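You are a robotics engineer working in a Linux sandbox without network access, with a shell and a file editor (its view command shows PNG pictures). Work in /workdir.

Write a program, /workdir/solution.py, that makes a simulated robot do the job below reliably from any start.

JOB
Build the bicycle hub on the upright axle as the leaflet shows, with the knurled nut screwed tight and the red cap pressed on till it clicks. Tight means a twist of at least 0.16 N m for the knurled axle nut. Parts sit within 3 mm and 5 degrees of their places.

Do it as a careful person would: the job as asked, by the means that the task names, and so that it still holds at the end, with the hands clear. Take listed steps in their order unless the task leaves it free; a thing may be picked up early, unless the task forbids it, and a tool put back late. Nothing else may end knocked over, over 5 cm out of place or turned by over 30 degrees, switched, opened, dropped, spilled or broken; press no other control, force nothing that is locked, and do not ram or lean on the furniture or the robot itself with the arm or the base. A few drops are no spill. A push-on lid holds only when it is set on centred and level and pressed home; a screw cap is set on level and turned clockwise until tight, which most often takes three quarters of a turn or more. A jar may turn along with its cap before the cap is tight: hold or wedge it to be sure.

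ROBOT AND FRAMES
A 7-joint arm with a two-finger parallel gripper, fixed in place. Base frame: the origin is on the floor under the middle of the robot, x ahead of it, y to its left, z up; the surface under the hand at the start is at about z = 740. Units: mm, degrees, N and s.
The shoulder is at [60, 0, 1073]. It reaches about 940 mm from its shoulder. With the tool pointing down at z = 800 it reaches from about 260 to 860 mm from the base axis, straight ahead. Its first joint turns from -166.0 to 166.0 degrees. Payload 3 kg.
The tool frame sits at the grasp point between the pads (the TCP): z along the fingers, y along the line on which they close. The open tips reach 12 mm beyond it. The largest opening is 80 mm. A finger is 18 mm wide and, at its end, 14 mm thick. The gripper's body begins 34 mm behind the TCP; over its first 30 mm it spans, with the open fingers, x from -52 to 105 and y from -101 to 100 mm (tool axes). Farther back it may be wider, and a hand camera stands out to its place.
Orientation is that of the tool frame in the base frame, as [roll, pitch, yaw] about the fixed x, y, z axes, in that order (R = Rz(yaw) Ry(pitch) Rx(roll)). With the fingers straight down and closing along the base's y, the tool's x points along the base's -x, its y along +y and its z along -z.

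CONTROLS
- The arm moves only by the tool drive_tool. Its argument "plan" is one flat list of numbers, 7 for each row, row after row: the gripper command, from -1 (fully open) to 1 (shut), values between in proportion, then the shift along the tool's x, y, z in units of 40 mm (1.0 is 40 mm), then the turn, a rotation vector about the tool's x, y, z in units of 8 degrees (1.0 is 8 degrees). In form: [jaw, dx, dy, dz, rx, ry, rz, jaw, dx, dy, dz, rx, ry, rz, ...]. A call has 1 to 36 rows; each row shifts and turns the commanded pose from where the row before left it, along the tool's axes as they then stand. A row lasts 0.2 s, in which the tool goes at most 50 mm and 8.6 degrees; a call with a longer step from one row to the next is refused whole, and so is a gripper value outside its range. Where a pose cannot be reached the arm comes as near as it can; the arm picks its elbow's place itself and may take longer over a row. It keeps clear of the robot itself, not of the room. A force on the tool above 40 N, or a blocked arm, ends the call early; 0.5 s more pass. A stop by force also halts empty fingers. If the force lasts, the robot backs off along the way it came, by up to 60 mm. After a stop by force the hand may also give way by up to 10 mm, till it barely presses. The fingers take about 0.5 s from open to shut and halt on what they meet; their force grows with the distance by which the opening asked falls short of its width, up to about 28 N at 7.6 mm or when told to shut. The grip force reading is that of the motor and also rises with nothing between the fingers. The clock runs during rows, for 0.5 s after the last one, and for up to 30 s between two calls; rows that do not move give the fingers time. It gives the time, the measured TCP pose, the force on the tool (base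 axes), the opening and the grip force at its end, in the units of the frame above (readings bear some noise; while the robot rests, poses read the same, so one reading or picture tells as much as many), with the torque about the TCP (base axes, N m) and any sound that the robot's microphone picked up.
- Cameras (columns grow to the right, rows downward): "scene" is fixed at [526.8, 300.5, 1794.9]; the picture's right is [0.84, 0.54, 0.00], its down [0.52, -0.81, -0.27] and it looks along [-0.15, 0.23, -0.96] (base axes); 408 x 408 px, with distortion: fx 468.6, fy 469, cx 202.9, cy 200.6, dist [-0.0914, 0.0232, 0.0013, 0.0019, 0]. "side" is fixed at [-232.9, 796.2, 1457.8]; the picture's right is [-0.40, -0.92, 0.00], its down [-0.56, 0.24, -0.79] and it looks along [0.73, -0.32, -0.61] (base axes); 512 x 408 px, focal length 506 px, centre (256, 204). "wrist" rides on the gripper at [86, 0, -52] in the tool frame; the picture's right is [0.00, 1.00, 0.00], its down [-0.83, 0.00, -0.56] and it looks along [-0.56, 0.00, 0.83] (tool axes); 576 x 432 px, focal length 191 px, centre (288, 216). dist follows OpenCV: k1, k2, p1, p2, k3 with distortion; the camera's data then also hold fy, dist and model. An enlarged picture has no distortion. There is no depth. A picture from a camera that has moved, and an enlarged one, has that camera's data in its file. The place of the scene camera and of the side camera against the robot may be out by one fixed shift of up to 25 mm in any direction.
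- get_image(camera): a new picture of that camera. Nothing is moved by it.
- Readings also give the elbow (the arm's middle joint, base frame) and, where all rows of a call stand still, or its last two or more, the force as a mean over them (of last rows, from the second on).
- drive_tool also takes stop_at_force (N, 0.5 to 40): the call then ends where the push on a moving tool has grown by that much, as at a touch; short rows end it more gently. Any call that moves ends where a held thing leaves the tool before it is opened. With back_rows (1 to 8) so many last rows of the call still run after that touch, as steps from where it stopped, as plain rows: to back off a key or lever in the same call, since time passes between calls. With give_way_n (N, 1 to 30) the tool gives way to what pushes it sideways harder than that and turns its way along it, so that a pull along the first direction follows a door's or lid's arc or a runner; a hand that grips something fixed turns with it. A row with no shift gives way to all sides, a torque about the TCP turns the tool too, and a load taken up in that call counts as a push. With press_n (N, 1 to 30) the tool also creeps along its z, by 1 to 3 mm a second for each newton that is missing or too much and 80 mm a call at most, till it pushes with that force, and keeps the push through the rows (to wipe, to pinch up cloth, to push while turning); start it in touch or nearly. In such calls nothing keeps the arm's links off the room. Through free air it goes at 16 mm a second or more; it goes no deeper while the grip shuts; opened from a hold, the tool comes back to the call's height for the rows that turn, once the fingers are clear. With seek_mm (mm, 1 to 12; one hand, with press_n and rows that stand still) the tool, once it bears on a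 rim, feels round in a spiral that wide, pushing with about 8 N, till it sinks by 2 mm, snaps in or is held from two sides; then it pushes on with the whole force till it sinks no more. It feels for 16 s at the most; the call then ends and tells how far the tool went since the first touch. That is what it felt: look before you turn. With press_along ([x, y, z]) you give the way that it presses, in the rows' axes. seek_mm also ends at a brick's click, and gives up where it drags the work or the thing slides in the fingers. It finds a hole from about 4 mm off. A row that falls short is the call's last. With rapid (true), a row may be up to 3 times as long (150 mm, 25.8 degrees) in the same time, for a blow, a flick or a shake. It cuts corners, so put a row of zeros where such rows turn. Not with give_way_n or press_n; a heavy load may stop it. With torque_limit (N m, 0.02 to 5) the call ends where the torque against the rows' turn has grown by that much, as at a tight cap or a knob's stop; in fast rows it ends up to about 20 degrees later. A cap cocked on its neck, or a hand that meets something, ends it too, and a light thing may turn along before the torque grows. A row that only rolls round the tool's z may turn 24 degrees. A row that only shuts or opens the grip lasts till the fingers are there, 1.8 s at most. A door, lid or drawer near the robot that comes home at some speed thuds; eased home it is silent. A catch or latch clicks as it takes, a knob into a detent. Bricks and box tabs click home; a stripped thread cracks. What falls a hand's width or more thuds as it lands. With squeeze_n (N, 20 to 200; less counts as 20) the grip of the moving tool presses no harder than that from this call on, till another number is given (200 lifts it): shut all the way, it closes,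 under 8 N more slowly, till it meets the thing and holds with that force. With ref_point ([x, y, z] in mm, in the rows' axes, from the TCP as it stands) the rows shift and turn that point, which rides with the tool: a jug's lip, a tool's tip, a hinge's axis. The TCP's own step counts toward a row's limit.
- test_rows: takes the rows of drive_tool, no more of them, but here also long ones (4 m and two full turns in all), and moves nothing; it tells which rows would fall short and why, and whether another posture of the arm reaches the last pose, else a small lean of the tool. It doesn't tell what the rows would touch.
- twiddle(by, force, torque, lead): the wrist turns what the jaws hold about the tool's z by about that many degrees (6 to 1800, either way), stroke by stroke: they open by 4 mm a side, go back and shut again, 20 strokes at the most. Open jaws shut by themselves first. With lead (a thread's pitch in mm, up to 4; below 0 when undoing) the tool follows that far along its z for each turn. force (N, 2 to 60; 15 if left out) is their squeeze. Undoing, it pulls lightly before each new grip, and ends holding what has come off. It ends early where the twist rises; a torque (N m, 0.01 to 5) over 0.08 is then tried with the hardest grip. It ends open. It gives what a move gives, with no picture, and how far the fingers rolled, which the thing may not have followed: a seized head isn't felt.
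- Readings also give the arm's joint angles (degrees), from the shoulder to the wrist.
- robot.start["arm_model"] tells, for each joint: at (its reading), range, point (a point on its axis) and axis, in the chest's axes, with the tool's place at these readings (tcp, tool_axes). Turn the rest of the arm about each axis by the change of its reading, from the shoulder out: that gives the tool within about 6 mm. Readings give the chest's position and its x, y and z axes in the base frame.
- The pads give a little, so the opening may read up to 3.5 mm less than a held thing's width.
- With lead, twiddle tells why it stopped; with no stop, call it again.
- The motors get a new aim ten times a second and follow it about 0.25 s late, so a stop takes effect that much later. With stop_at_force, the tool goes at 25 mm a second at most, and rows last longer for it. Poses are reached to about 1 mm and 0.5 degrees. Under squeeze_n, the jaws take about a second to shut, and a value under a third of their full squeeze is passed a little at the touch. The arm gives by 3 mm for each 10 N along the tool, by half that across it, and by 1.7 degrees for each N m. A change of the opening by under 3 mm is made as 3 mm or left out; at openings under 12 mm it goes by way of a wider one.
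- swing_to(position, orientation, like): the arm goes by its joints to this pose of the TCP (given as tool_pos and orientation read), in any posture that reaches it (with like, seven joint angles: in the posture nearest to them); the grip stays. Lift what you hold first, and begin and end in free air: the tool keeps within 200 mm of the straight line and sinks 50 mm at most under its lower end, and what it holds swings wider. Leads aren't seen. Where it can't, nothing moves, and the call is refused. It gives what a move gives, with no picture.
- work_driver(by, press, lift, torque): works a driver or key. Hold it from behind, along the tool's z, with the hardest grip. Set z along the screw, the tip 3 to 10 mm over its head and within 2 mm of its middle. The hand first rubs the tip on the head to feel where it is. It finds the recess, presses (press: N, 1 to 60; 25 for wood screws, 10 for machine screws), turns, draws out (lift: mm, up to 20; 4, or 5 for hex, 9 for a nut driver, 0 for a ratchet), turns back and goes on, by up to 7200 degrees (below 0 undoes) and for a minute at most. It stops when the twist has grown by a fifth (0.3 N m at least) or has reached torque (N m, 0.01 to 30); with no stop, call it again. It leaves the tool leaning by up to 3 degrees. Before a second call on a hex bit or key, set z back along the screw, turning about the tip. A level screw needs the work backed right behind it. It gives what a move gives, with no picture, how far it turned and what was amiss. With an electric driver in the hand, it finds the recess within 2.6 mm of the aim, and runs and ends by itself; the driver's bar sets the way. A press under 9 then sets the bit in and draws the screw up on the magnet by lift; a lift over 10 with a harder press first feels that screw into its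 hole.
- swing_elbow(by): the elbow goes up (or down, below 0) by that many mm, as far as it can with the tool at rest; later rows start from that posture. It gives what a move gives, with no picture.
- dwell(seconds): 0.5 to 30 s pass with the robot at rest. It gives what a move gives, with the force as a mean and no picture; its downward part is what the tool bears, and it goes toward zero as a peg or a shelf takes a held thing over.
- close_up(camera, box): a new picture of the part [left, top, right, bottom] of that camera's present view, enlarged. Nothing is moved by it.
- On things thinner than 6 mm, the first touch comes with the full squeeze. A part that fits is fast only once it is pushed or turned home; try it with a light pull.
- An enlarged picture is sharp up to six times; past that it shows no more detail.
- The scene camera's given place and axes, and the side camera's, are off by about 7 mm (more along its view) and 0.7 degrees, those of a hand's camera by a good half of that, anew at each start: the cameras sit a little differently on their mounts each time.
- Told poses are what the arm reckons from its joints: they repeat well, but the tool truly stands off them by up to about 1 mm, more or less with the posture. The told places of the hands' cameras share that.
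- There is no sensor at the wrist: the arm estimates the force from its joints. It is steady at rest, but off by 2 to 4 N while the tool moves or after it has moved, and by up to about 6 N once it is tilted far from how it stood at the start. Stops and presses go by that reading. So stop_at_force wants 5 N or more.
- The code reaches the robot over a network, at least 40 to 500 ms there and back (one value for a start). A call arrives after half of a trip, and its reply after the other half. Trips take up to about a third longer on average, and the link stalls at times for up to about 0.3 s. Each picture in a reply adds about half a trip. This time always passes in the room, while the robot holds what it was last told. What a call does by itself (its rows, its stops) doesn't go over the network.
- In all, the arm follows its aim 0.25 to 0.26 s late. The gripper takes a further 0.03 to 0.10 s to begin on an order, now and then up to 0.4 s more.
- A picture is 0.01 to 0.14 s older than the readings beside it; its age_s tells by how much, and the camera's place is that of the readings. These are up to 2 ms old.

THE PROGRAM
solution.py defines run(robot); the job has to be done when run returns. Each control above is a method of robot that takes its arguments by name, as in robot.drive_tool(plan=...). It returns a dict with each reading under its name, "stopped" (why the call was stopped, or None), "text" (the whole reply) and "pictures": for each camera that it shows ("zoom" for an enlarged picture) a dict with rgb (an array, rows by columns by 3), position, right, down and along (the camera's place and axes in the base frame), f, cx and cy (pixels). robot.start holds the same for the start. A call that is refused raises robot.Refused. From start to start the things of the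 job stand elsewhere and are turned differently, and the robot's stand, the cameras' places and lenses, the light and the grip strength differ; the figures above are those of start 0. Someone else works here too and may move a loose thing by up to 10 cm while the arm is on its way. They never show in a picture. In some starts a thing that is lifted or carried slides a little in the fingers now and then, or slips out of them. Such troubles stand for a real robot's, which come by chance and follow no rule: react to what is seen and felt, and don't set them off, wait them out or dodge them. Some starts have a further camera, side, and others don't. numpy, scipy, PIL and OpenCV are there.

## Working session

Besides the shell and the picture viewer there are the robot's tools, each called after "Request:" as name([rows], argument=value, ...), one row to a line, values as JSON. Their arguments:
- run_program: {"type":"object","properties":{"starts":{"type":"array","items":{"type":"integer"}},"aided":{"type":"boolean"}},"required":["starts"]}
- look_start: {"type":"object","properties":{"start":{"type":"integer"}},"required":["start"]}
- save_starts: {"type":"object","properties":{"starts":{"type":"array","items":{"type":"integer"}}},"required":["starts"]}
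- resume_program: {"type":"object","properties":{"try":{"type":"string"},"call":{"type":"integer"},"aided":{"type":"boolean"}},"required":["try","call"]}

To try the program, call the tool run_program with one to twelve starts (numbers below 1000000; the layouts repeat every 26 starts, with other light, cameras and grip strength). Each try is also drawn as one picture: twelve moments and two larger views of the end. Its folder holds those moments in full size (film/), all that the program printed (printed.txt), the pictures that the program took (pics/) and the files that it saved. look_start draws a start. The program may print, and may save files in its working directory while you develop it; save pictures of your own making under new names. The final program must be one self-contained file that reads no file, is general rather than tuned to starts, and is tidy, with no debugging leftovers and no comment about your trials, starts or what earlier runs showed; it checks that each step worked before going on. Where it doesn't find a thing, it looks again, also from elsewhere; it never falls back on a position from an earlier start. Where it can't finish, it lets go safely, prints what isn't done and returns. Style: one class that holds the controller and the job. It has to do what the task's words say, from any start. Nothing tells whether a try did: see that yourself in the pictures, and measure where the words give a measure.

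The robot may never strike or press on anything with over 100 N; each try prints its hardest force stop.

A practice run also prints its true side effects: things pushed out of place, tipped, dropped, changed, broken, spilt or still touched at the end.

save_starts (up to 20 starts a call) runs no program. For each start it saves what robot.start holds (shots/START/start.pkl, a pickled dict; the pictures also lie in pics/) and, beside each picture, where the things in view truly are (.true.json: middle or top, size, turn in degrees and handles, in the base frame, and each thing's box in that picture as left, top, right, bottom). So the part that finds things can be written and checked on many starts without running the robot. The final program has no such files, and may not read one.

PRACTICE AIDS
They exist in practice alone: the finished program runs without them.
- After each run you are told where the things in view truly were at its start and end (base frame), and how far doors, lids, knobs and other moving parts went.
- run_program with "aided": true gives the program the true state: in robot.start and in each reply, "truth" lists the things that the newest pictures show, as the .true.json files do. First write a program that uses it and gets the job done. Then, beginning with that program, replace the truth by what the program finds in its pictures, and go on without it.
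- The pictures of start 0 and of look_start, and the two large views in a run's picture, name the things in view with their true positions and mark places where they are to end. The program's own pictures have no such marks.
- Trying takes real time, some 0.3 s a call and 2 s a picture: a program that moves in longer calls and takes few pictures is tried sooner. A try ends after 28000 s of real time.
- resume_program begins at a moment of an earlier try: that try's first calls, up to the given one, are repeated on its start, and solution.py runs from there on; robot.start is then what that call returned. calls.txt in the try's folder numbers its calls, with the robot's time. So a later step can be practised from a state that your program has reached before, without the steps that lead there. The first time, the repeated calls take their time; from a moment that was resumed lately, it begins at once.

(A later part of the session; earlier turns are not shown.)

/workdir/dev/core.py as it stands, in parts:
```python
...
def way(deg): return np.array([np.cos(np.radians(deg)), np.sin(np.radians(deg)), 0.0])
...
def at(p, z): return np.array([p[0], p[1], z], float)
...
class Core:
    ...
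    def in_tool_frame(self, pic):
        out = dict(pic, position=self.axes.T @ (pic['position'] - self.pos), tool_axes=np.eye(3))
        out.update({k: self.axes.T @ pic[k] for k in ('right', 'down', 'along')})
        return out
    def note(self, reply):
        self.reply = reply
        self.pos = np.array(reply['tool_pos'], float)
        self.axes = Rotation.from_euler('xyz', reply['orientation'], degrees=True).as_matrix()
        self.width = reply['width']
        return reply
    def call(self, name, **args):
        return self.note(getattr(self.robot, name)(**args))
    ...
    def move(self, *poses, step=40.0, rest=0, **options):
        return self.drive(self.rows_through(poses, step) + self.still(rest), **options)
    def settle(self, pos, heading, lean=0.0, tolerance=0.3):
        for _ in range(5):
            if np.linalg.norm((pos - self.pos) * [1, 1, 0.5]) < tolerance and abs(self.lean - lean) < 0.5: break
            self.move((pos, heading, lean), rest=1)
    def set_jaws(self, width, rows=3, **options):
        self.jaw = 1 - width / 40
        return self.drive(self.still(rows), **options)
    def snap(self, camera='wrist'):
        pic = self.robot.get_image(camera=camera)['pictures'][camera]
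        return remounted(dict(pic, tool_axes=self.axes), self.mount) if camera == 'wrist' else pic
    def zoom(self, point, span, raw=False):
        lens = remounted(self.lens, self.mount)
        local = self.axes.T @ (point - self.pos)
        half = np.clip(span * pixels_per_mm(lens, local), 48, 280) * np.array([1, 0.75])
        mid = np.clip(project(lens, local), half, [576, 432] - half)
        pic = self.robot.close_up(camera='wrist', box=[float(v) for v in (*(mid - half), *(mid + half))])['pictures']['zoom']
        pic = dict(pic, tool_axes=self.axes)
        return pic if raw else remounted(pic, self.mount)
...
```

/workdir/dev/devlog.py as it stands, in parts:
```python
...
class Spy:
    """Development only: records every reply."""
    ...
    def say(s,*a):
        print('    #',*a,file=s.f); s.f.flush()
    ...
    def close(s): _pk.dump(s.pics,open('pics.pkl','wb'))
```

```bash
cd /workdir; cat runs/007_start13/trace.txt | cut -c1-240 | head -30;  grep -n "twid" runs/006_start13/trace.txt | cut -c1-700
```

```text
1 drive 19 {'stop_at_force': 30} t 86.8 [570.0, 80.0, 908.8] [-179.9, 0.1, 179.8] F [-1.6, 0.8, 1.7] Mz 0.0 w 26.2 28.2 q [16, 9, -6, 134, 2, 37, 8]  
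2 drive 9 {'stop_at_force': 30} t 89.3 [570.5, 80.3, 903.3] [-180.0, -0.3, -179.8] F [-1.3, -0.2, 1.1] Mz 0.06 w 26.2 28.8 q [15, 10, -6, 134, 2, 37, 7]  
      truth sealed bearing [570.0, 80.0, 892.0] yaw 121.0 tilt 0 [888.0, 896.0]
3 drive 7 {'stop_at_force': 30} t 91.4 [569.9, 79.8, 900.6] [-180.0, -0.2, -179.9] F [1.8, -1.5, 3.7] Mz -0.01 w 26.2 29.0 q [15, 10, -6, 134, 2, 36, 8]  
      truth sealed bearing [570.0, 80.0, 889.0] yaw 121.0 tilt 0 [885.0, 893.0]
4 drive 7 {'stop_at_force': 30} t 93.5 [570.3, 80.4, 899.3] [-179.9, 0.1, -179.9] F [-1.1, -2.1, 9.8] Mz 0.01 w 26.2 28.9 q [15, 10, -6, 134, 2, 36, 8]  
      truth sealed bearing [570.0, 80.0, 888.0] yaw 121.0 tilt 0 [884.0, 892.0]
5 drive 9 {'stop_at_force': 30} t 96.0 [569.9, 80.5, 897.9] [180.0, 0.3, -179.9] F [-1.5, -2.2, 16.7] Mz 0.04 w 26.2 29.1 q [15, 10, -6, 134, 2, 35, 8]  
      truth sealed bearing [570.0, 80.0, 887.0] yaw 121.0 tilt 0 [883.0, 891.0]
6 drive 10 {'stop_at_force': 30} t 98.7 [570.4, 80.6, 892.6] [179.8, 0.1, 179.5] F [-3.5, -2.8, 21.6] Mz -0.01 w 26.2 29.3 q [15, 11, -6, 134, 2, 35, 8]  
      truth sealed bearing [570.0, 80.0, 883.0] yaw 120.0 tilt 0 [879.0, 887.0]
7 drive 8 {'stop_at_force': 30} t 101.0 [570.3, 80.3, 888.6] [180.0, 0.2, 180.0] F [-1.0, -1.7, 20.4] Mz -0.07 w 26.2 29.0 q [15, 12, -6, 134, 2, 34, 7]  
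      truth sealed bearing [570.0, 80.0, 879.0] yaw 121.0 tilt 0 [875.0, 883.0]
8 drive 8 {'stop_at_force': 30} t 103.3 [570.4, 80.4, 884.0] [180.0, 0.2, 180.0] F [-0.9, -1.3, 19.2] Mz 0.01 w 26.2 29.1 q [15, 12, -6, 134, 2, 34, 7]  
      truth sealed bearing [570.0, 80.0, 874.0] yaw 120.0 tilt 0 [870.0, 878.0]
9 drive 8 {'stop_at_force': 30} t 105.6 [569.9, 80.5, 880.2] [179.9, -0.3, -179.5] F [1.0, -0.4, 19.3] Mz 0.0 w 26.2 28.8 q [15, 13, -6, 134, 3, 34, 7]  
      truth sealed bearing [570.0, 80.0, 870.0] yaw 121.0 tilt 1 [866.0, 874.0]
10 drive 8 {'stop_at_force': 30} t 107.9 [569.7, 80.5, 875.8] [-179.9, -0.2, -180.0] F [-1.9, -1.1, 19.7] Mz 0.06 w 26.2 28.7 q [15, 13, -6, 134, 2, 33, 7]  
      truth sealed bearing [570.0, 80.0, 866.0] yaw 121.0 tilt 0 [862.0, 870.0]
11 drive 6 {'stop_at_force': 30} t 109.8 [569.8, 80.4, 873.8] [179.9, 0.5, 180.0] F [-0.1, 0.5, 19.4] Mz 0.11 w 26.2 29.6 q [15, 13, -6, 135, 3, 32, 7]  
      truth sealed bearing [570.0, 80.0, 864.0] yaw 121.0 tilt 0 [860.0, 868.0]
12 drive 4  t 111.9 [569.8, 80.4, 873.8] [179.9, 0.5, 180.0] F [-1.7, 0.9, 0.9] Mz 0.1 w 45.3 0.0 q [15, 13, -6, 135, 3, 32, 7]  
13 dwell 0 {'seconds': 2} t 114.6 [569.8, 80.4, 873.8] [179.9, 0.5, 180.0] F [-1.7, 0.9, 1.0] Mz 0.11 w 45.3 0.0 q [15, 13, -6, 135, 3, 32, 7]  
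14 drive 14 {'stop_at_force': 6} t 115.8 [567.8, 79.7, 867.9] [-179.6, -0.2, -180.0] F [-1.5, -0.4, 2.1] Mz -0.11 w 45.3 0.0 q [15, 14, -6, 134, 2, 32, 8] stopped in row 3: the force on the tool changed by as much as was asked; the commande
15 drive 4  t 117.3 [569.9, 79.9, 960.1] [179.9, -0.3, -180.0] F [-0.2, 0.0, -0.7] Mz 0.13 w 45.3 0.0 q [15, 3, -6, 132, 1, 45, 8]  
16 close_up {'camera': 'wrist'}
17 get_image {'camera': 'side'}
18 drive 3  t 119.4 [569.8, 80.0, 959.8] [179.9, -0.3, -180.0] F [-0.1, 0.2, -0.5] Mz 0.13 w 14.2 0.1 q [15, 3, -6, 132, 1, 45, 8]  
19 drive 6  t 121.3 [509.8, 81.2, 960.1] [179.9, 0.0, -155.7] F [0.4, -0.5, 0.0] Mz -0.01 w 14.2 0.0 q [16, -6, -6, 144, -1, 42, -14]  
20 close_up {'camera': 'side'}
222:155 twidd 0 {'by': 1800, 'force': 20, 'torque': 0.25, 'lead': 1.0} t 252.7 [571.3, 81.3, 904.1] [-179.4, 0.4, 89.5] F [-0.7, -1.4, 0.3] Mz -0.03 w 54.0 0.0 q [16, 10, -6, 133, 1, 38, 99]  ['stops so far: 28, the hardest at 74 N', 'fingers rolled: 990.0', 'strokes: 7']
226:157 twidd 0 {'by': 1800, 'force': 20, 'torque': 0.25, 'lead': 1.0} t 314.7 [571.2, 81.5, 904.1] [-178.9, 0.3, 89.0] F [-0.5, -0.8, -0.9] Mz -0.05 w 54.0 0.1 q [15, 10, -6, 133, 2, 38, 99]  ['stops so far: 28, the hardest at 74 N', 'fingers rolled: 900.0', 'strokes: 6']
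230:159 twidd 0 {'by': 1800, 'force': 20, 'torque': 0.25, 'lead': 1.0} t 377.0 [570.9, 81.3, 905.6] [-178.6, 0.1, 89.1] F [0.2, -0.4, 0.3] Mz 0.04 w 54.0 0.1 q [14, 10, -5, 133, 2, 39, 99]  ['stops so far: 28, the hardest at 74 N', 'fingers rolled: 900.0', 'strokes: 6']
```

```bash
cd /workdir; cat > dev/exp.py <<'EOF'
def run(robot):
    spy=Spy(robot); b=Core.__new__(Core); b.robot=spy; b.jaw=1-16/40; b.mount=np.array([.28,.75,1.79,.15,.44,.04]); spy.owner=b
    b.note(robot.get_image(camera='wrist') if 'tool_pos' not in robot.start else robot.start) if 0 else None
    b.note(robot.dwell(seconds=0.5)); p=robot.get_image(camera='wrist')['pictures']['wrist']; b.lens=b.in_tool_frame(p)
    try: job(b,spy)
    finally: spy.close()
def job(b,spy):
    A=np.array([570,80.2,905.5]); h=0
    b.move((b.pos-25*way(60),60,53),(at(b.pos,960)-25*way(60),60,53),(at(A,1000),0,0))
    def pick(P,z,w):
        b.set_jaws(w)
        b.move((at(P,1000),0,0),(at(P,z+25),0,0),rest=1); b.settle(at(P,z+25),0,tolerance=0.6)
        b.move((at(P,z),0,0),step=5,stop_at_force=10,rest=1)
        b.set_jaws(0,4)
        b.move((at(P,1010),0,0),(at(A,1010),0,0),rest=1)
    spy.say('shell')
    pick([382,223],812,60)
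    b.settle(at(A,985),0,tolerance=0.5); b.zoom(b.pos-[0,0,35],70)
    for z in (970,950,920,890,880,875,871.5):
        b.move((at(A,z),0,0),step=3,stop_at_force=10,rest=2)
    b.set_jaws(50); b.call('dwell',seconds=1)
    b.move((at(A,885),0,0)); b.set_jaws(24)
    b.move((at(A,866),0,0),step=1,stop_at_force=25,rest=2)
    b.move((at(A,960),0,0),rest=1); b.zoom(at(A,860),50); spy.get_image(camera='side')
    spy.say('bearing2')
    pick([728,-101],751.5,50)
    b.settle(at(A,925),0,tolerance=0.5); b.zoom(b.pos,40)
    for z in (908,900,885,875,870):
        b.move((at(A,z),0,0),step=2,stop_at_force=30,rest=2)
    b.set_jaws(45); b.move((at(A,885),0,0)); b.set_jaws(16)
    b.move((at(A,866),0,0),step=1,stop_at_force=30,rest=2)
    b.move((at(A,960),0,0),rest=1); b.zoom(at(A,860),50)
    spy.say('spacer2')
    pick([466,72],753,40)
    b.settle(at(A,925),0,tolerance=0.5); b.zoom(b.pos,40)
    for z in (908,890,880,875,870):
        r=b.move((at(A,z),0,0),step=2,stop_at_force=12,rest=2)
        if r['stopped']: break
    b.set_jaws(40); b.move((at(A,895),0,0)); b.set_jaws(14)
    b.move((at(A,875),0,0),step=1,stop_at_force=25,rest=2)
    b.move((at(A,960),0,0),rest=1); b.zoom(at(A,870),50)
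    spy.say('nut')
    pick([524,-76],753,50)
    b.settle(at(A,925),0,tolerance=0.5); b.zoom(b.pos,40)
    b.move((at(A,885),0,0),step=1,stop_at_force=6,rest=2); b.zoom(b.pos,40)
    for k in range(5):
        r=b.call('twiddle',by=1800,force=20,torque=0.25,lead=1.0); spy.say(r['text'].replace('\n',' | ')[-420:])
        b.zoom(b.pos,40)
        if r['stopped']: break
EOF
cat dev/core.py dev/devlog.py dev/exp.py > solution.py
```

```text
(no output)
```

Request:
resume_program(try="008_start13", call=99, aided=true)

```text
start 13: the program ran to its end; ended at 324 s after 92 calls; force stops 1, the hardest at 46 N; side effects: none; picture: runs/009_start13/film.png
truly, at the start (base frame, mm): axle spacer middle [571.0, 181.0, 746.0], turned 48.0 degrees; sealed bearing middle [714.0, 286.0, 744.0], turned 123.0 degrees; hub shell middle [382.0, 223.0, 776.0], turned -14.0 degrees; sealed bearing middle [728.0, -101.0, 744.0], turned -121.0 degrees; axle spacer middle [466.0, 72.0, 746.0], turned 106.0 degrees; knurled axle nut middle [524.0, -76.0, 746.0], turned -148.0 degrees; axle end cap middle [612.0, -159.0, 747.0], turned -153.0 degrees
truly, at the end (base frame, mm): axle spacer middle [570.0, 80.0, 782.0], turned 143.0 degrees; sealed bearing middle [570.0, 80.0, 792.0], turned 125.0 degrees; hub shell middle [388.0, 225.0, 776.0], turned -13.0 degrees; sealed bearing middle [570.0, 80.0, 853.0], turned -120.0 degrees; axle spacer middle [570.0, 80.0, 863.0], turned 107.0 degrees; knurled axle nut middle [550.0, -94.0, 746.0], turned 148.0 degrees; axle end cap middle [612.0, -159.0, 747.0], turned -153.0 degrees; leaflet middle [887.0, 74.0, 873.0], turned -86.0 degrees
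```

```bash
cd /workdir; cat runs/009_start13/trace.txt | cut -c1-330 | sed 's/q \[[^]]*\]//'
```

```text
1 drive 16  t 173.3 [569.9, 79.6, 1000.6] [-179.8, 0.1, -179.9] F [-1.4, -0.3, -1.7] Mz -0.04 w 14.2 0.1   
    # shell
2 drive 3  t 175.0 [569.8, 79.7, 1000.5] [-179.8, 0.1, -179.8] F [-1.5, -0.3, -1.4] Mz -0.04 w 60.4 0.0   
3 drive 12  t 178.1 [382.0, 224.4, 837.8] [179.8, -0.2, 179.9] F [-2.1, -0.7, 1.5] Mz 0.0 w 60.4 0.1   
4 drive 2  t 179.2 [382.7, 223.8, 836.9] [-179.8, 0.1, 179.9] F [-1.2, 0.3, 0.6] Mz -0.02 w 60.4 0.0   
5 drive 2  t 180.3 [381.8, 222.1, 836.8] [179.8, -0.2, 179.9] F [0.0, 0.1, 0.7] Mz 0.01 w 60.4 0.1   
6 drive 2  t 181.4 [381.4, 223.2, 836.9] [-179.8, 0.1, 179.9] F [0.5, 0.3, -0.8] Mz 0.01 w 60.4 0.1   
7 drive 2  t 182.5 [383.2, 222.5, 836.8] [179.9, -0.1, -179.7] F [-0.3, 0.8, -0.2] Mz 0.11 w 60.4 0.0   
8 drive 2  t 183.6 [381.3, 223.1, 837.6] [179.9, -0.1, 179.7] F [1.1, -0.1, -0.5] Mz 0.07 w 60.4 0.0   
9 drive 7 {'stop_at_force': 10} t 185.7 [381.5, 223.4, 811.6] [-180.0, -0.1, -179.8] F [-0.3, -1.4, 0.7] Mz -0.08 w 60.4 0.0   
10 drive 4  t 187.4 [381.9, 223.3, 811.6] [180.0, 0.3, -179.9] F [-0.8, -0.6, 0.9] Mz -0.06 w 52.6 29.0   
      truth hub shell [383.0, 224.0, 776.0] yaw -14.0 tilt 0 [740.0, 812.0]
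11 drive 12  t 188.8 [381.9, 223.1, 934.4] [180.0, 0.0, -179.7] F [0.3, -0.8, -0.9] Mz -0.16 w 0.0 22.2  stopped in row 4: the held thing left the tool; the commanded pose is now the measured one 
      truth hub shell [388.0, 225.0, 776.0] yaw -13.0 tilt 0 [740.0, 812.0]
12 drive 8  t 191.1 [569.8, 79.8, 985.5] [-179.9, 0.1, -179.8] F [-0.9, 0.0, 0.0] Mz 0.0 w 0.0 21.4   
13 drive 2  t 192.2 [569.8, 79.9, 984.3] [-179.9, 0.1, 179.7] F [-1.3, -0.6, 0.0] Mz 0.04 w 0.0 21.8   
14 drive 2  t 193.3 [570.1, 81.3, 985.3] [179.7, -0.2, -179.8] F [-0.7, -1.5, 0.3] Mz -0.04 w 0.0 21.4   
15 drive 2  t 194.4 [569.7, 80.0, 985.5] [-179.9, 0.1, 179.7] F [-0.2, 0.4, 0.1] Mz -0.02 w 0.0 21.5   
16 close_up {'camera': 'wrist'}
17 drive 8 {'stop_at_force': 10} t 197.0 [570.0, 80.2, 969.4] [-179.9, 0.1, -179.7] F [0.2, 0.1, 2.7] Mz -0.02 w 0.0 21.7   
18 drive 9 {'stop_at_force': 10} t 199.5 [570.2, 79.8, 950.0] [179.9, -0.1, 179.9] F [0.4, -0.1, 2.2] Mz 0.1 w 0.0 21.8   
19 drive 13 {'stop_at_force': 10} t 202.8 [570.3, 80.2, 920.5] [179.8, -0.1, 179.9] F [-1.3, 0.0, 2.3] Mz 0.05 w 0.0 22.1   
20 drive 13 {'stop_at_force': 10} t 204.6 [570.0, 80.2, 914.3] [-179.7, 0.2, 179.9] F [-2.2, 0.6, 1.6] Mz 0.13 w 0.0 21.5  stopped in row 5: the force on the tool changed by as much as was asked; the commanded pos 
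21 drive 14 {'stop_at_force': 10} t 205.8 [570.1, 79.9, 914.3] [179.8, -0.1, 179.9] F [-1.1, -0.2, 0.0] Mz 0.08 w 0.0 21.4  stopped in row 3: the force on the tool changed by as much as was asked; the commanded pos 
22 drive 16 {'stop_at_force': 10} t 207.1 [570.0, 80.0, 914.3] [179.9, -0.1, 179.9] F [-1.5, 0.0, 1.6] Mz 0.09 w 0.0 21.8  stopped in row 3: the force on the tool changed by as much as was asked; the commanded pos 
23 drive 17 {'stop_at_force': 10} t 208.4 [570.0, 80.2, 914.3] [-179.7, 0.2, 179.9] F [-1.2, 0.8, 2.2] Mz 0.04 w 0.0 21.4  stopped in row 3: the force on the tool changed by as much as was asked; the commanded pos 
24 drive 3  t 209.9 [570.0, 80.1, 914.3] [-179.7, 0.2, 179.9] F [-1.1, 0.4, 1.2] Mz 0.03 w 50.1 0.1   
25 dwell 0 {'seconds': 1} t 211.6 [570.0, 80.1, 914.3] [-179.7, 0.2, 179.9] F [-1.2, 0.7, 1.1] Mz 0.03 w 50.1 0.2   
26 drive 1  t 212.5 [569.1, 80.2, 884.3] [-180.0, -0.3, -179.8] F [-0.9, -0.7, 2.5] Mz 0.05 w 50.1 0.1   
27 drive 3  t 214.0 [569.4, 80.1, 885.4] [-180.0, -0.3, -179.8] F [-1.2, -1.6, 1.2] Mz 0.03 w 24.1 0.1   
28 drive 22 {'stop_at_force': 25} t 219.2 [570.4, 80.5, 867.9] [-180.0, 0.2, -179.8] F [-0.9, 0.8, 8.2] Mz 0.09 w 24.1 0.1   
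29 drive 4  t 220.7 [569.5, 80.5, 957.0] [179.9, 0.1, 179.7] F [-1.9, -0.4, 0.5] Mz -0.03 w 24.1 0.1   
30 close_up {'camera': 'wrist'}
31 get_image {'camera': 'side'}
    # bearing2
32 drive 3  t 222.7 [569.6, 80.4, 956.9] [179.9, 0.1, 179.7] F [-2.0, -0.7, 0.7] Mz -0.04 w 50.1 0.2   
33 drive 14  t 226.2 [727.6, -101.3, 775.8] [-179.8, -0.4, 179.9] F [0.1, 0.0, 0.6] Mz -0.04 w 50.1 0.1   
34 drive 2  t 227.3 [727.5, -101.4, 777.2] [179.9, 0.0, -179.7] F [-0.2, -0.1, -0.9] Mz -0.11 w 50.1 0.0   
35 drive 2  t 228.4 [728.3, -101.0, 775.7] [179.9, 0.0, 179.8] F [-2.0, -0.4, 0.5] Mz 0.11 w 50.1 0.2   
36 drive 6 {'stop_at_force': 10} t 230.3 [727.4, -100.9, 752.6] [179.9, 0.0, 179.8] F [-2.0, -0.5, 2.2] Mz 0.1 w 49.9 0.1   
37 drive 4  t 232.1 [727.9, -100.9, 752.6] [180.0, 0.0, -179.8] F [-1.3, -1.0, -0.1] Mz 0.05 w 26.6 29.0   
38 drive 15  t 235.8 [569.4, 81.0, 1008.8] [179.9, 0.0, -179.8] F [-0.9, -1.3, 0.9] Mz 0.23 w 26.6 29.3   
      truth sealed bearing [569.0, 81.0, 1000.0] yaw -121.0 tilt 0 [996.0, 1004.0]
39 drive 4  t 237.3 [570.8, 80.2, 925.7] [180.0, 0.1, 179.7] F [-0.8, 0.2, 2.0] Mz 0.11 w 26.6 28.7   
      truth sealed bearing [571.0, 80.0, 917.0] yaw -121.0 tilt 0 [913.0, 921.0]
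40 drive 2  t 238.4 [569.9, 79.6, 924.8] [180.0, 0.0, 179.7] F [-0.2, 0.5, 2.1] Mz 0.08 w 26.6 28.6   
      truth sealed bearing [570.0, 79.0, 916.0] yaw -121.0 tilt 0 [912.0, 920.0]
41 drive 2  t 239.5 [569.4, 80.4, 924.4] [-180.0, 0.0, -179.8] F [-0.2, 0.8, 2.1] Mz 0.07 w 26.6 29.0   
      truth sealed bearing [570.0, 80.0, 916.0] yaw -121.0 tilt 0 [912.0, 920.0]
42 drive 2  t 240.6 [570.4, 80.8, 925.6] [-180.0, 0.0, -179.8] F [-0.5, 0.6, 1.6] Mz 0.03 w 26.6 29.1   
      truth sealed bearing [570.0, 81.0, 917.0] yaw -121.0 tilt 0 [913.0, 921.0]
43 drive 2  t 241.7 [569.8, 79.3, 925.7] [-180.0, 0.0, -179.8] F [-0.5, 1.0, 1.6] Mz 0.09 w 26.6 29.4   
      truth sealed bearing [570.0, 79.0, 917.0] yaw -121.0 tilt 0 [913.0, 921.0]
44 close_up {'camera': 'wrist'}
45 drive 11 {'stop_at_force': 30} t 244.9 [570.0, 79.9, 907.1] [-180.0, 0.1, 179.7] F [0.1, 0.0, 2.7] Mz 0.1 w 26.6 29.1   
      truth sealed bearing [570.0, 80.0, 899.0] yaw -121.0 tilt 0 [895.0, 903.0]
46 drive 6 {'stop_at_force': 30} t 246.8 [570.0, 80.4, 900.3] [-180.0, 0.1, 179.7] F [-0.6, -0.3, 2.7] Mz 0.03 w 26.6 28.9   
      truth sealed bearing [570.0, 80.0, 892.0] yaw -121.0 tilt 0 [888.0, 896.0]
47 drive 10 {'stop_at_force': 30} t 249.5 [571.0, 80.5, 890.8] [-180.0, 0.3, -179.8] F [-3.1, -2.3, 16.4] Mz 0.17 w 26.6 29.2   
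      truth sealed bearing [571.0, 80.0, 886.0] yaw -120.0 tilt 7 [880.0, 892.0]
48 drive 10 {'stop_at_force': 30} t 252.2 [570.9, 80.2, 875.3] [-179.8, 0.0, -179.8] F [-2.1, -1.6, 16.9] Mz -0.03 w 26.6 29.2   
      truth sealed bearing [570.0, 80.0, 875.0] yaw -120.0 tilt 5 [869.0, 880.0]
49 drive 5 {'stop_at_force': 30} t 253.9 [570.8, 80.6, 871.3] [-179.7, 0.1, -179.8] F [0.6, -1.0, 18.3] Mz -0.03 w 27.0 29.2   
      truth sealed bearing [570.0, 80.0, 873.0] yaw -120.0 tilt 5 [867.0, 878.0]
50 drive 3  t 255.8 [570.7, 80.6, 871.3] [-179.9, 0.1, -179.7] F [-0.5, 0.0, 2.6] Mz -0.04 w 44.9 0.1   
51 drive 1  t 256.7 [567.4, 80.3, 877.0] [-180.0, -0.6, 179.7] F [-0.3, -0.3, -0.2] Mz 0.02 w 44.9 0.2   
52 drive 3  t 258.2 [567.5, 80.3, 877.0] [-180.0, -0.6, 179.8] F [-0.2, 0.0, -0.1] Mz 0.03 w 26.6 28.9   
53 drive 14 {'stop_at_force': 30} t 261.7 [569.8, 80.4, 872.0] [179.8, 0.1, 179.7] F [-7.2, -2.1, 15.0] Mz 0.04 w 26.6 29.2   
      truth sealed bearing [570.0, 80.0, 872.0] yaw -120.0 tilt 2 [867.0, 877.0]
54 drive 4  t 263.0 [569.7, 80.6, 947.4] [179.9, 0.1, -179.8] F [-0.9, -0.6, 0.6] Mz 0.03 w 15.9 0.1  stopped in row 3: the held thing left the tool; the commanded pose is now the measured one 
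      truth sealed bearing [570.0, 80.0, 877.0] yaw -120.0 tilt 4 [872.0, 882.0]
55 close_up {'camera': 'wrist'}
    # spacer2
56 drive 3  t 264.8 [569.9, 80.7, 947.2] [179.9, 0.1, -179.8] F [-0.6, -0.4, 0.6] Mz 0.03 w 39.9 0.1   
57 drive 10  t 267.5 [466.0, 72.2, 778.0] [179.9, 0.1, -179.8] F [-0.4, -1.0, 1.5] Mz 0.11 w 39.9 0.0   
58 drive 7 {'stop_at_force': 10} t 269.6 [466.1, 71.8, 753.0] [179.9, 0.1, 179.8] F [-0.2, -0.3, 0.7] Mz -0.06 w 39.9 0.2   
59 drive 4  t 271.3 [466.1, 71.8, 753.2] [179.9, 0.1, 179.8] F [-0.3, -0.5, 1.4] Mz -0.06 w 18.1 28.5   
      truth axle spacer [466.0, 72.0, 747.0] yaw 106.0 tilt 1 [740.0, 753.0]
60 drive 11  t 274.2 [571.0, 80.3, 1009.2] [-179.7, -0.1, -179.8] F [-1.6, -1.1, 0.0] Mz 0.06 w 18.1 29.0   
      truth axle spacer [571.0, 80.0, 1003.0] yaw 107.0 tilt 1 [996.0, 1009.0]
61 drive 4  t 275.7 [569.5, 81.2, 925.1] [179.7, 0.0, -179.9] F [-0.6, 0.2, -0.2] Mz 0.04 w 18.1 28.8   
      truth axle spacer [569.0, 81.0, 919.0] yaw 107.0 tilt 1 [912.0, 925.0]
62 drive 2  t 276.8 [570.1, 80.3, 925.1] [-179.6, -0.1, 179.7] F [-0.8, 1.4, 0.6] Mz 0.11 w 18.1 28.7   
      truth axle spacer [570.0, 80.0, 918.0] yaw 106.0 tilt 1 [912.0, 925.0]
63 close_up {'camera': 'wrist'}
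64 drive 11 {'stop_at_force': 12} t 280.0 [570.2, 80.0, 908.1] [179.7, 0.0, -179.9] F [-1.1, -1.0, 1.8] Mz 0.18 w 18.1 29.0   
      truth axle spacer [570.0, 80.0, 902.0] yaw 107.0 tilt 1 [895.0, 908.0]
65 drive 12 {'stop_at_force': 12} t 283.1 [570.1, 80.5, 893.6] [-179.9, 0.3, -179.9] F [-4.2, -0.2, 10.7] Mz 0.05 w 18.1 29.0   
      truth sealed bearing [570.0, 80.0, 877.0] yaw -120.0 tilt 1 [872.0, 881.0]
      truth axle spacer [570.0, 80.0, 887.0] yaw 107.0 tilt 1 [881.0, 894.0]
66 drive 9 {'stop_at_force': 12} t 285.6 [570.6, 80.1, 883.8] [-179.9, 0.1, -179.9] F [-3.9, -0.4, 18.0] Mz 0.07 w 18.3 28.9   
      truth sealed bearing [570.0, 80.0, 867.0] yaw -120.0 tilt 2 [862.0, 871.0]
      truth axle spacer [570.0, 80.0, 877.0] yaw 107.0 tilt 2 [870.0, 884.0]
67 drive 7 {'stop_at_force': 12} t 287.7 [570.9, 80.2, 875.0] [179.7, 0.1, 179.6] F [-4.2, -1.0, 18.0] Mz 0.14 w 18.3 28.8   
      truth sealed bearing [570.0, 80.0, 858.0] yaw -120.0 tilt 2 [853.0, 863.0]
      truth axle spacer [570.0, 80.0, 869.0] yaw 107.0 tilt 2 [862.0, 876.0]
68 drive 5 {'stop_at_force': 12} t 289.4 [570.7, 80.1, 869.8] [-179.6, 0.1, -179.9] F [-1.8, -1.1, 17.1] Mz 0.08 w 18.3 29.1   
      truth sealed bearing [570.0, 80.0, 853.0] yaw -120.0 tilt 2 [849.0, 858.0]
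      truth axle spacer [570.0, 80.0, 864.0] yaw 107.0 tilt 2 [857.0, 871.0]
69 drive 3  t 291.6 [570.6, 80.0, 869.7] [-179.6, 0.1, -180.0] F [-1.4, -0.6, 0.5] Mz 0.06 w 40.4 0.0   
70 drive 1  t 292.5 [568.0, 80.6, 887.7] [179.6, -0.5, -179.9] F [-1.2, -1.6, -0.7] Mz -0.09 w 40.4 0.1   
71 drive 3  t 294.0 [567.9, 80.5, 888.0] [179.6, -0.5, -179.9] F [-1.1, -1.7, -0.7] Mz -0.09 w 14.2 0.0   
72 drive 16 {'stop_at_force': 25} t 297.9 [570.9, 80.5, 882.1] [-179.6, -0.1, -179.8] F [-7.5, 0.4, 19.1] Mz 0.07 w 14.2 0.1   
      truth sealed bearing [570.0, 80.0, 853.0] yaw -120.0 tilt 1 [848.0, 857.0]
      truth axle spacer [570.0, 80.0, 863.0] yaw 107.0 tilt 1 [856.0, 870.0]
73 drive 3  t 299.2 [569.8, 79.5, 953.2] [179.7, 0.0, 179.6] F [-0.5, -0.8, -1.3] Mz 0.06 w 14.2 0.1   
74 close_up {'camera': 'wrist'}
    # nut
75 drive 3  t 301.0 [569.9, 79.6, 953.4] [179.7, 0.0, 179.6] F [-0.7, -0.7, -1.5] Mz 0.05 w 50.2 0.1   
76 drive 12  t 304.1 [525.0, -76.3, 777.6] [-179.9, 0.0, -179.8] F [-0.7, 0.0, 1.4] Mz -0.02 w 50.2 0.0   
77 drive 2  t 305.2 [523.9, -75.9, 778.5] [-179.9, 0.0, -179.8] F [-1.3, 0.0, 0.7] Mz -0.04 w 50.2 0.0   
78 drive 7 {'stop_at_force': 10} t 307.3 [523.9, -75.3, 752.6] [179.8, 0.3, 179.7] F [-1.1, 0.2, 1.5] Mz -0.07 w 50.2 0.0   
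79 drive 4  t 309.0 [523.9, -75.3, 752.5] [179.8, 0.3, 179.7] F [-1.4, 0.1, 1.5] Mz -0.07 w 26.6 28.6   
      truth knurled axle nut [524.0, -75.0, 746.0] yaw -149.0 tilt 0 [740.0, 752.0]
80 drive 13  t 311.8 [560.3, 43.4, 1009.7] [-179.6, -0.2, 180.0] F [-0.7, -1.7, -1.2] Mz -0.02 w 0.0 22.9  stopped in row 11: the held thing left the tool; the commanded pose is now the measured on ['heard: thud']
      truth knurled axle nut [550.0, -94.0, 748.0] yaw 150.0 tilt 170 [739.0, 758.0]
81 drive 4  t 313.4 [569.8, 81.0, 925.2] [-179.9, 0.1, -179.9] F [-0.6, -0.5, 0.5] Mz 0.0 w 0.0 22.3   
      truth knurled axle nut [550.0, -94.0, 746.0] yaw 148.0 tilt 180 [740.0, 752.0]
82 drive 2  t 314.4 [570.9, 79.6, 925.5] [-179.9, 0.1, 180.0] F [-1.3, -0.7, 0.5] Mz -0.03 w 0.0 21.9   
83 drive 2  t 315.6 [569.1, 80.0, 923.9] [179.7, -0.2, -179.9] F [0.1, -0.5, 1.8] Mz -0.05 w 0.0 22.6   
84 drive 2  t 316.6 [570.0, 80.8, 925.4] [-179.9, 0.1, -179.9] F [-0.9, -0.7, 0.3] Mz -0.07 w 0.0 22.4   
85 drive 2  t 317.8 [570.5, 79.7, 925.3] [-179.9, 0.1, 180.0] F [-1.7, 0.1, 0.7] Mz -0.11 w 0.0 22.1   
86 close_up {'camera': 'wrist'}
87 drive 36 {'stop_at_force': 6} t 321.4 [570.0, 79.6, 914.3] [179.9, -0.1, 179.7] F [-0.6, 0.1, 2.6] Mz 0.13 w 0.0 22.4  stopped in row 13: the force on the tool changed by as much as was asked; the commanded po 
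88 close_up {'camera': 'wrist'}
89 twidd 0 {'by': 1800, 'force': 20, 'torque': 0.25, 'lead': 1.0} t 323.9 [570.1, 79.6, 914.3] [179.9, -0.1, 179.7] F [-0.3, 0.2, 2.4] Mz 0.12 w 0.0 22.4  the jaws are shut, and hold nothing ['fingers rolled: 0.0', 'strokes: 0']
    # 0.2, 2.4] | mean force: [-0.25, 0.11, 2.4] | moment: [-0.08, 0.01, 0.12] | width: 0.0 | grasp_force: 22.4 | joint angles: [-19.6, 9.5, 28.2, 133.7, -7.0, 38.2, 14.1] | elbow: [190.2, -5.1, 1373.0] | chest position: [0.2, 0.0, 1073.2] | chest axes: [[1.0, 0.0, 0.0], [0.0, 1.0, 0.0], [0.0, 0.0, 1.0]] | stops so far: 1, the h
90 close_up {'camera': 'wrist'}
```

View /workdir/runs/009_start13/film.png

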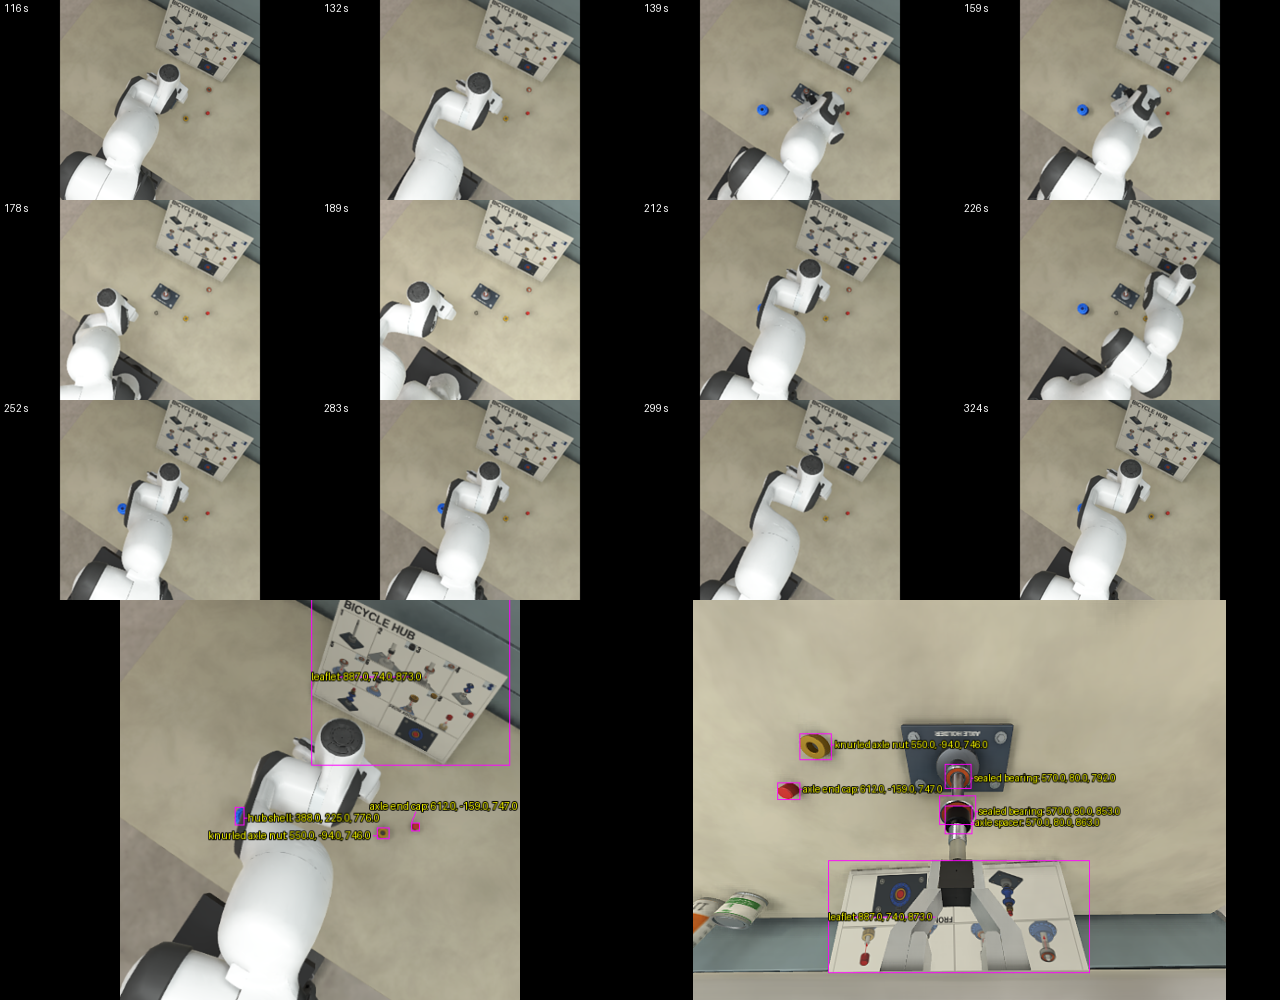

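```bash
cd /workdir; python - <<'EOF'
s=open('dev/exp.py').read()
s=s.replace("pick([382,223],812,60)","pick([382,223],814.5,60)")
s=s.replace("""        b.move((at(P,1010),0,0),(at(A,1010),0,0),rest=1)""","""        r=b.move((at(P,1000),0,0),(at(A,1000),0,0),rest=1,step=25)
        if r['stopped']:
            b.set_jaws(w); b.move((at(A,1000)-[40,0,0],0,0),rest=3); b.snap()
            t=[t for t in spy.truth if t['name']==nm and t['centre'][2]<780 and abs(t['centre'][0]-A[0])+abs(t['centre'][1]-A[1])>20][0]
            pick(t['centre'][:2],z,w,nm)""").replace("def pick(P,z,w):","def pick(P,z,w,nm=''):")
s=s.replace("pick([524,-76],753,50)","pick([524,-76],752,50,'knurled axle nut')")
s=s.replace("b.set_jaws(50); b.call('dwell',seconds=1)","b.set_jaws(56); b.call('dwell',seconds=1)")
s=s.replace("b.move((at(A,885),0,0)); b.set_jaws(24)","b.move((at(A,895),0,0),rest=2); b.set_jaws(24)")
s=s.replace("b.move((at(A,866),0,0),step=1,stop_at_force=25,rest=2)","b.move((at(A,862),0,0),step=1.5,stop_at_force=25,rest=2)")
s=s.replace("b.set_jaws(45); b.move((at(A,885),0,0)); b.set_jaws(16)","b.set_jaws(45); b.move((at(A,895),0,0),rest=2); b.set_jaws(16)")
s=s.replace("b.move((at(A,866),0,0),step=1,stop_at_force=30,rest=2)","b.move((at(A,860),0,0),step=1.5,stop_at_force=30,rest=2)")
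s=s.replace("b.set_jaws(40); b.move((at(A,895),0,0)); b.set_jaws(14)","b.set_jaws(40); b.move((at(A,900),0,0),rest=2); b.set_jaws(14)")
open('dev/exp.py','w').write(s)
EOF
cat dev/core.py dev/devlog.py dev/exp.py > solution.py
```

```text
(no output)
```

Request:
resume_program(try="008_start13", call=99, aided=true)

```text
start 13: the program ran to its end; ended at 477 s after 86 calls; force stops 0; side effects: none; picture: runs/010_start13/film.png
truly, at the start (base frame, mm): axle spacer middle [571.0, 181.0, 746.0], turned 48.0 degrees; sealed bearing middle [714.0, 286.0, 744.0], turned 123.0 degrees; hub shell middle [382.0, 223.0, 776.0], turned -14.0 degrees; sealed bearing middle [728.0, -101.0, 744.0], turned -121.0 degrees; axle spacer middle [466.0, 72.0, 746.0], turned 106.0 degrees; knurled axle nut middle [524.0, -76.0, 746.0], turned -148.0 degrees; axle end cap middle [612.0, -159.0, 747.0], turned -153.0 degrees
truly, at the end (base frame, mm): axle spacer middle [570.0, 80.0, 781.0], turned 143.0 degrees; hub shell middle [570.0, 80.0, 825.0], turned -14.0 degrees; sealed bearing middle [570.0, 80.0, 858.0], turned -120.0 degrees; axle spacer middle [570.0, 80.0, 868.0], turned 107.0 degrees; knurled axle nut middle [570.0, 80.0, 882.0], turned -145.0 degrees; axle end cap middle [612.0, -159.0, 747.0], turned -153.0 degrees; leaflet middle [887.0, 74.0, 873.0], turned -86.0 degrees
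```

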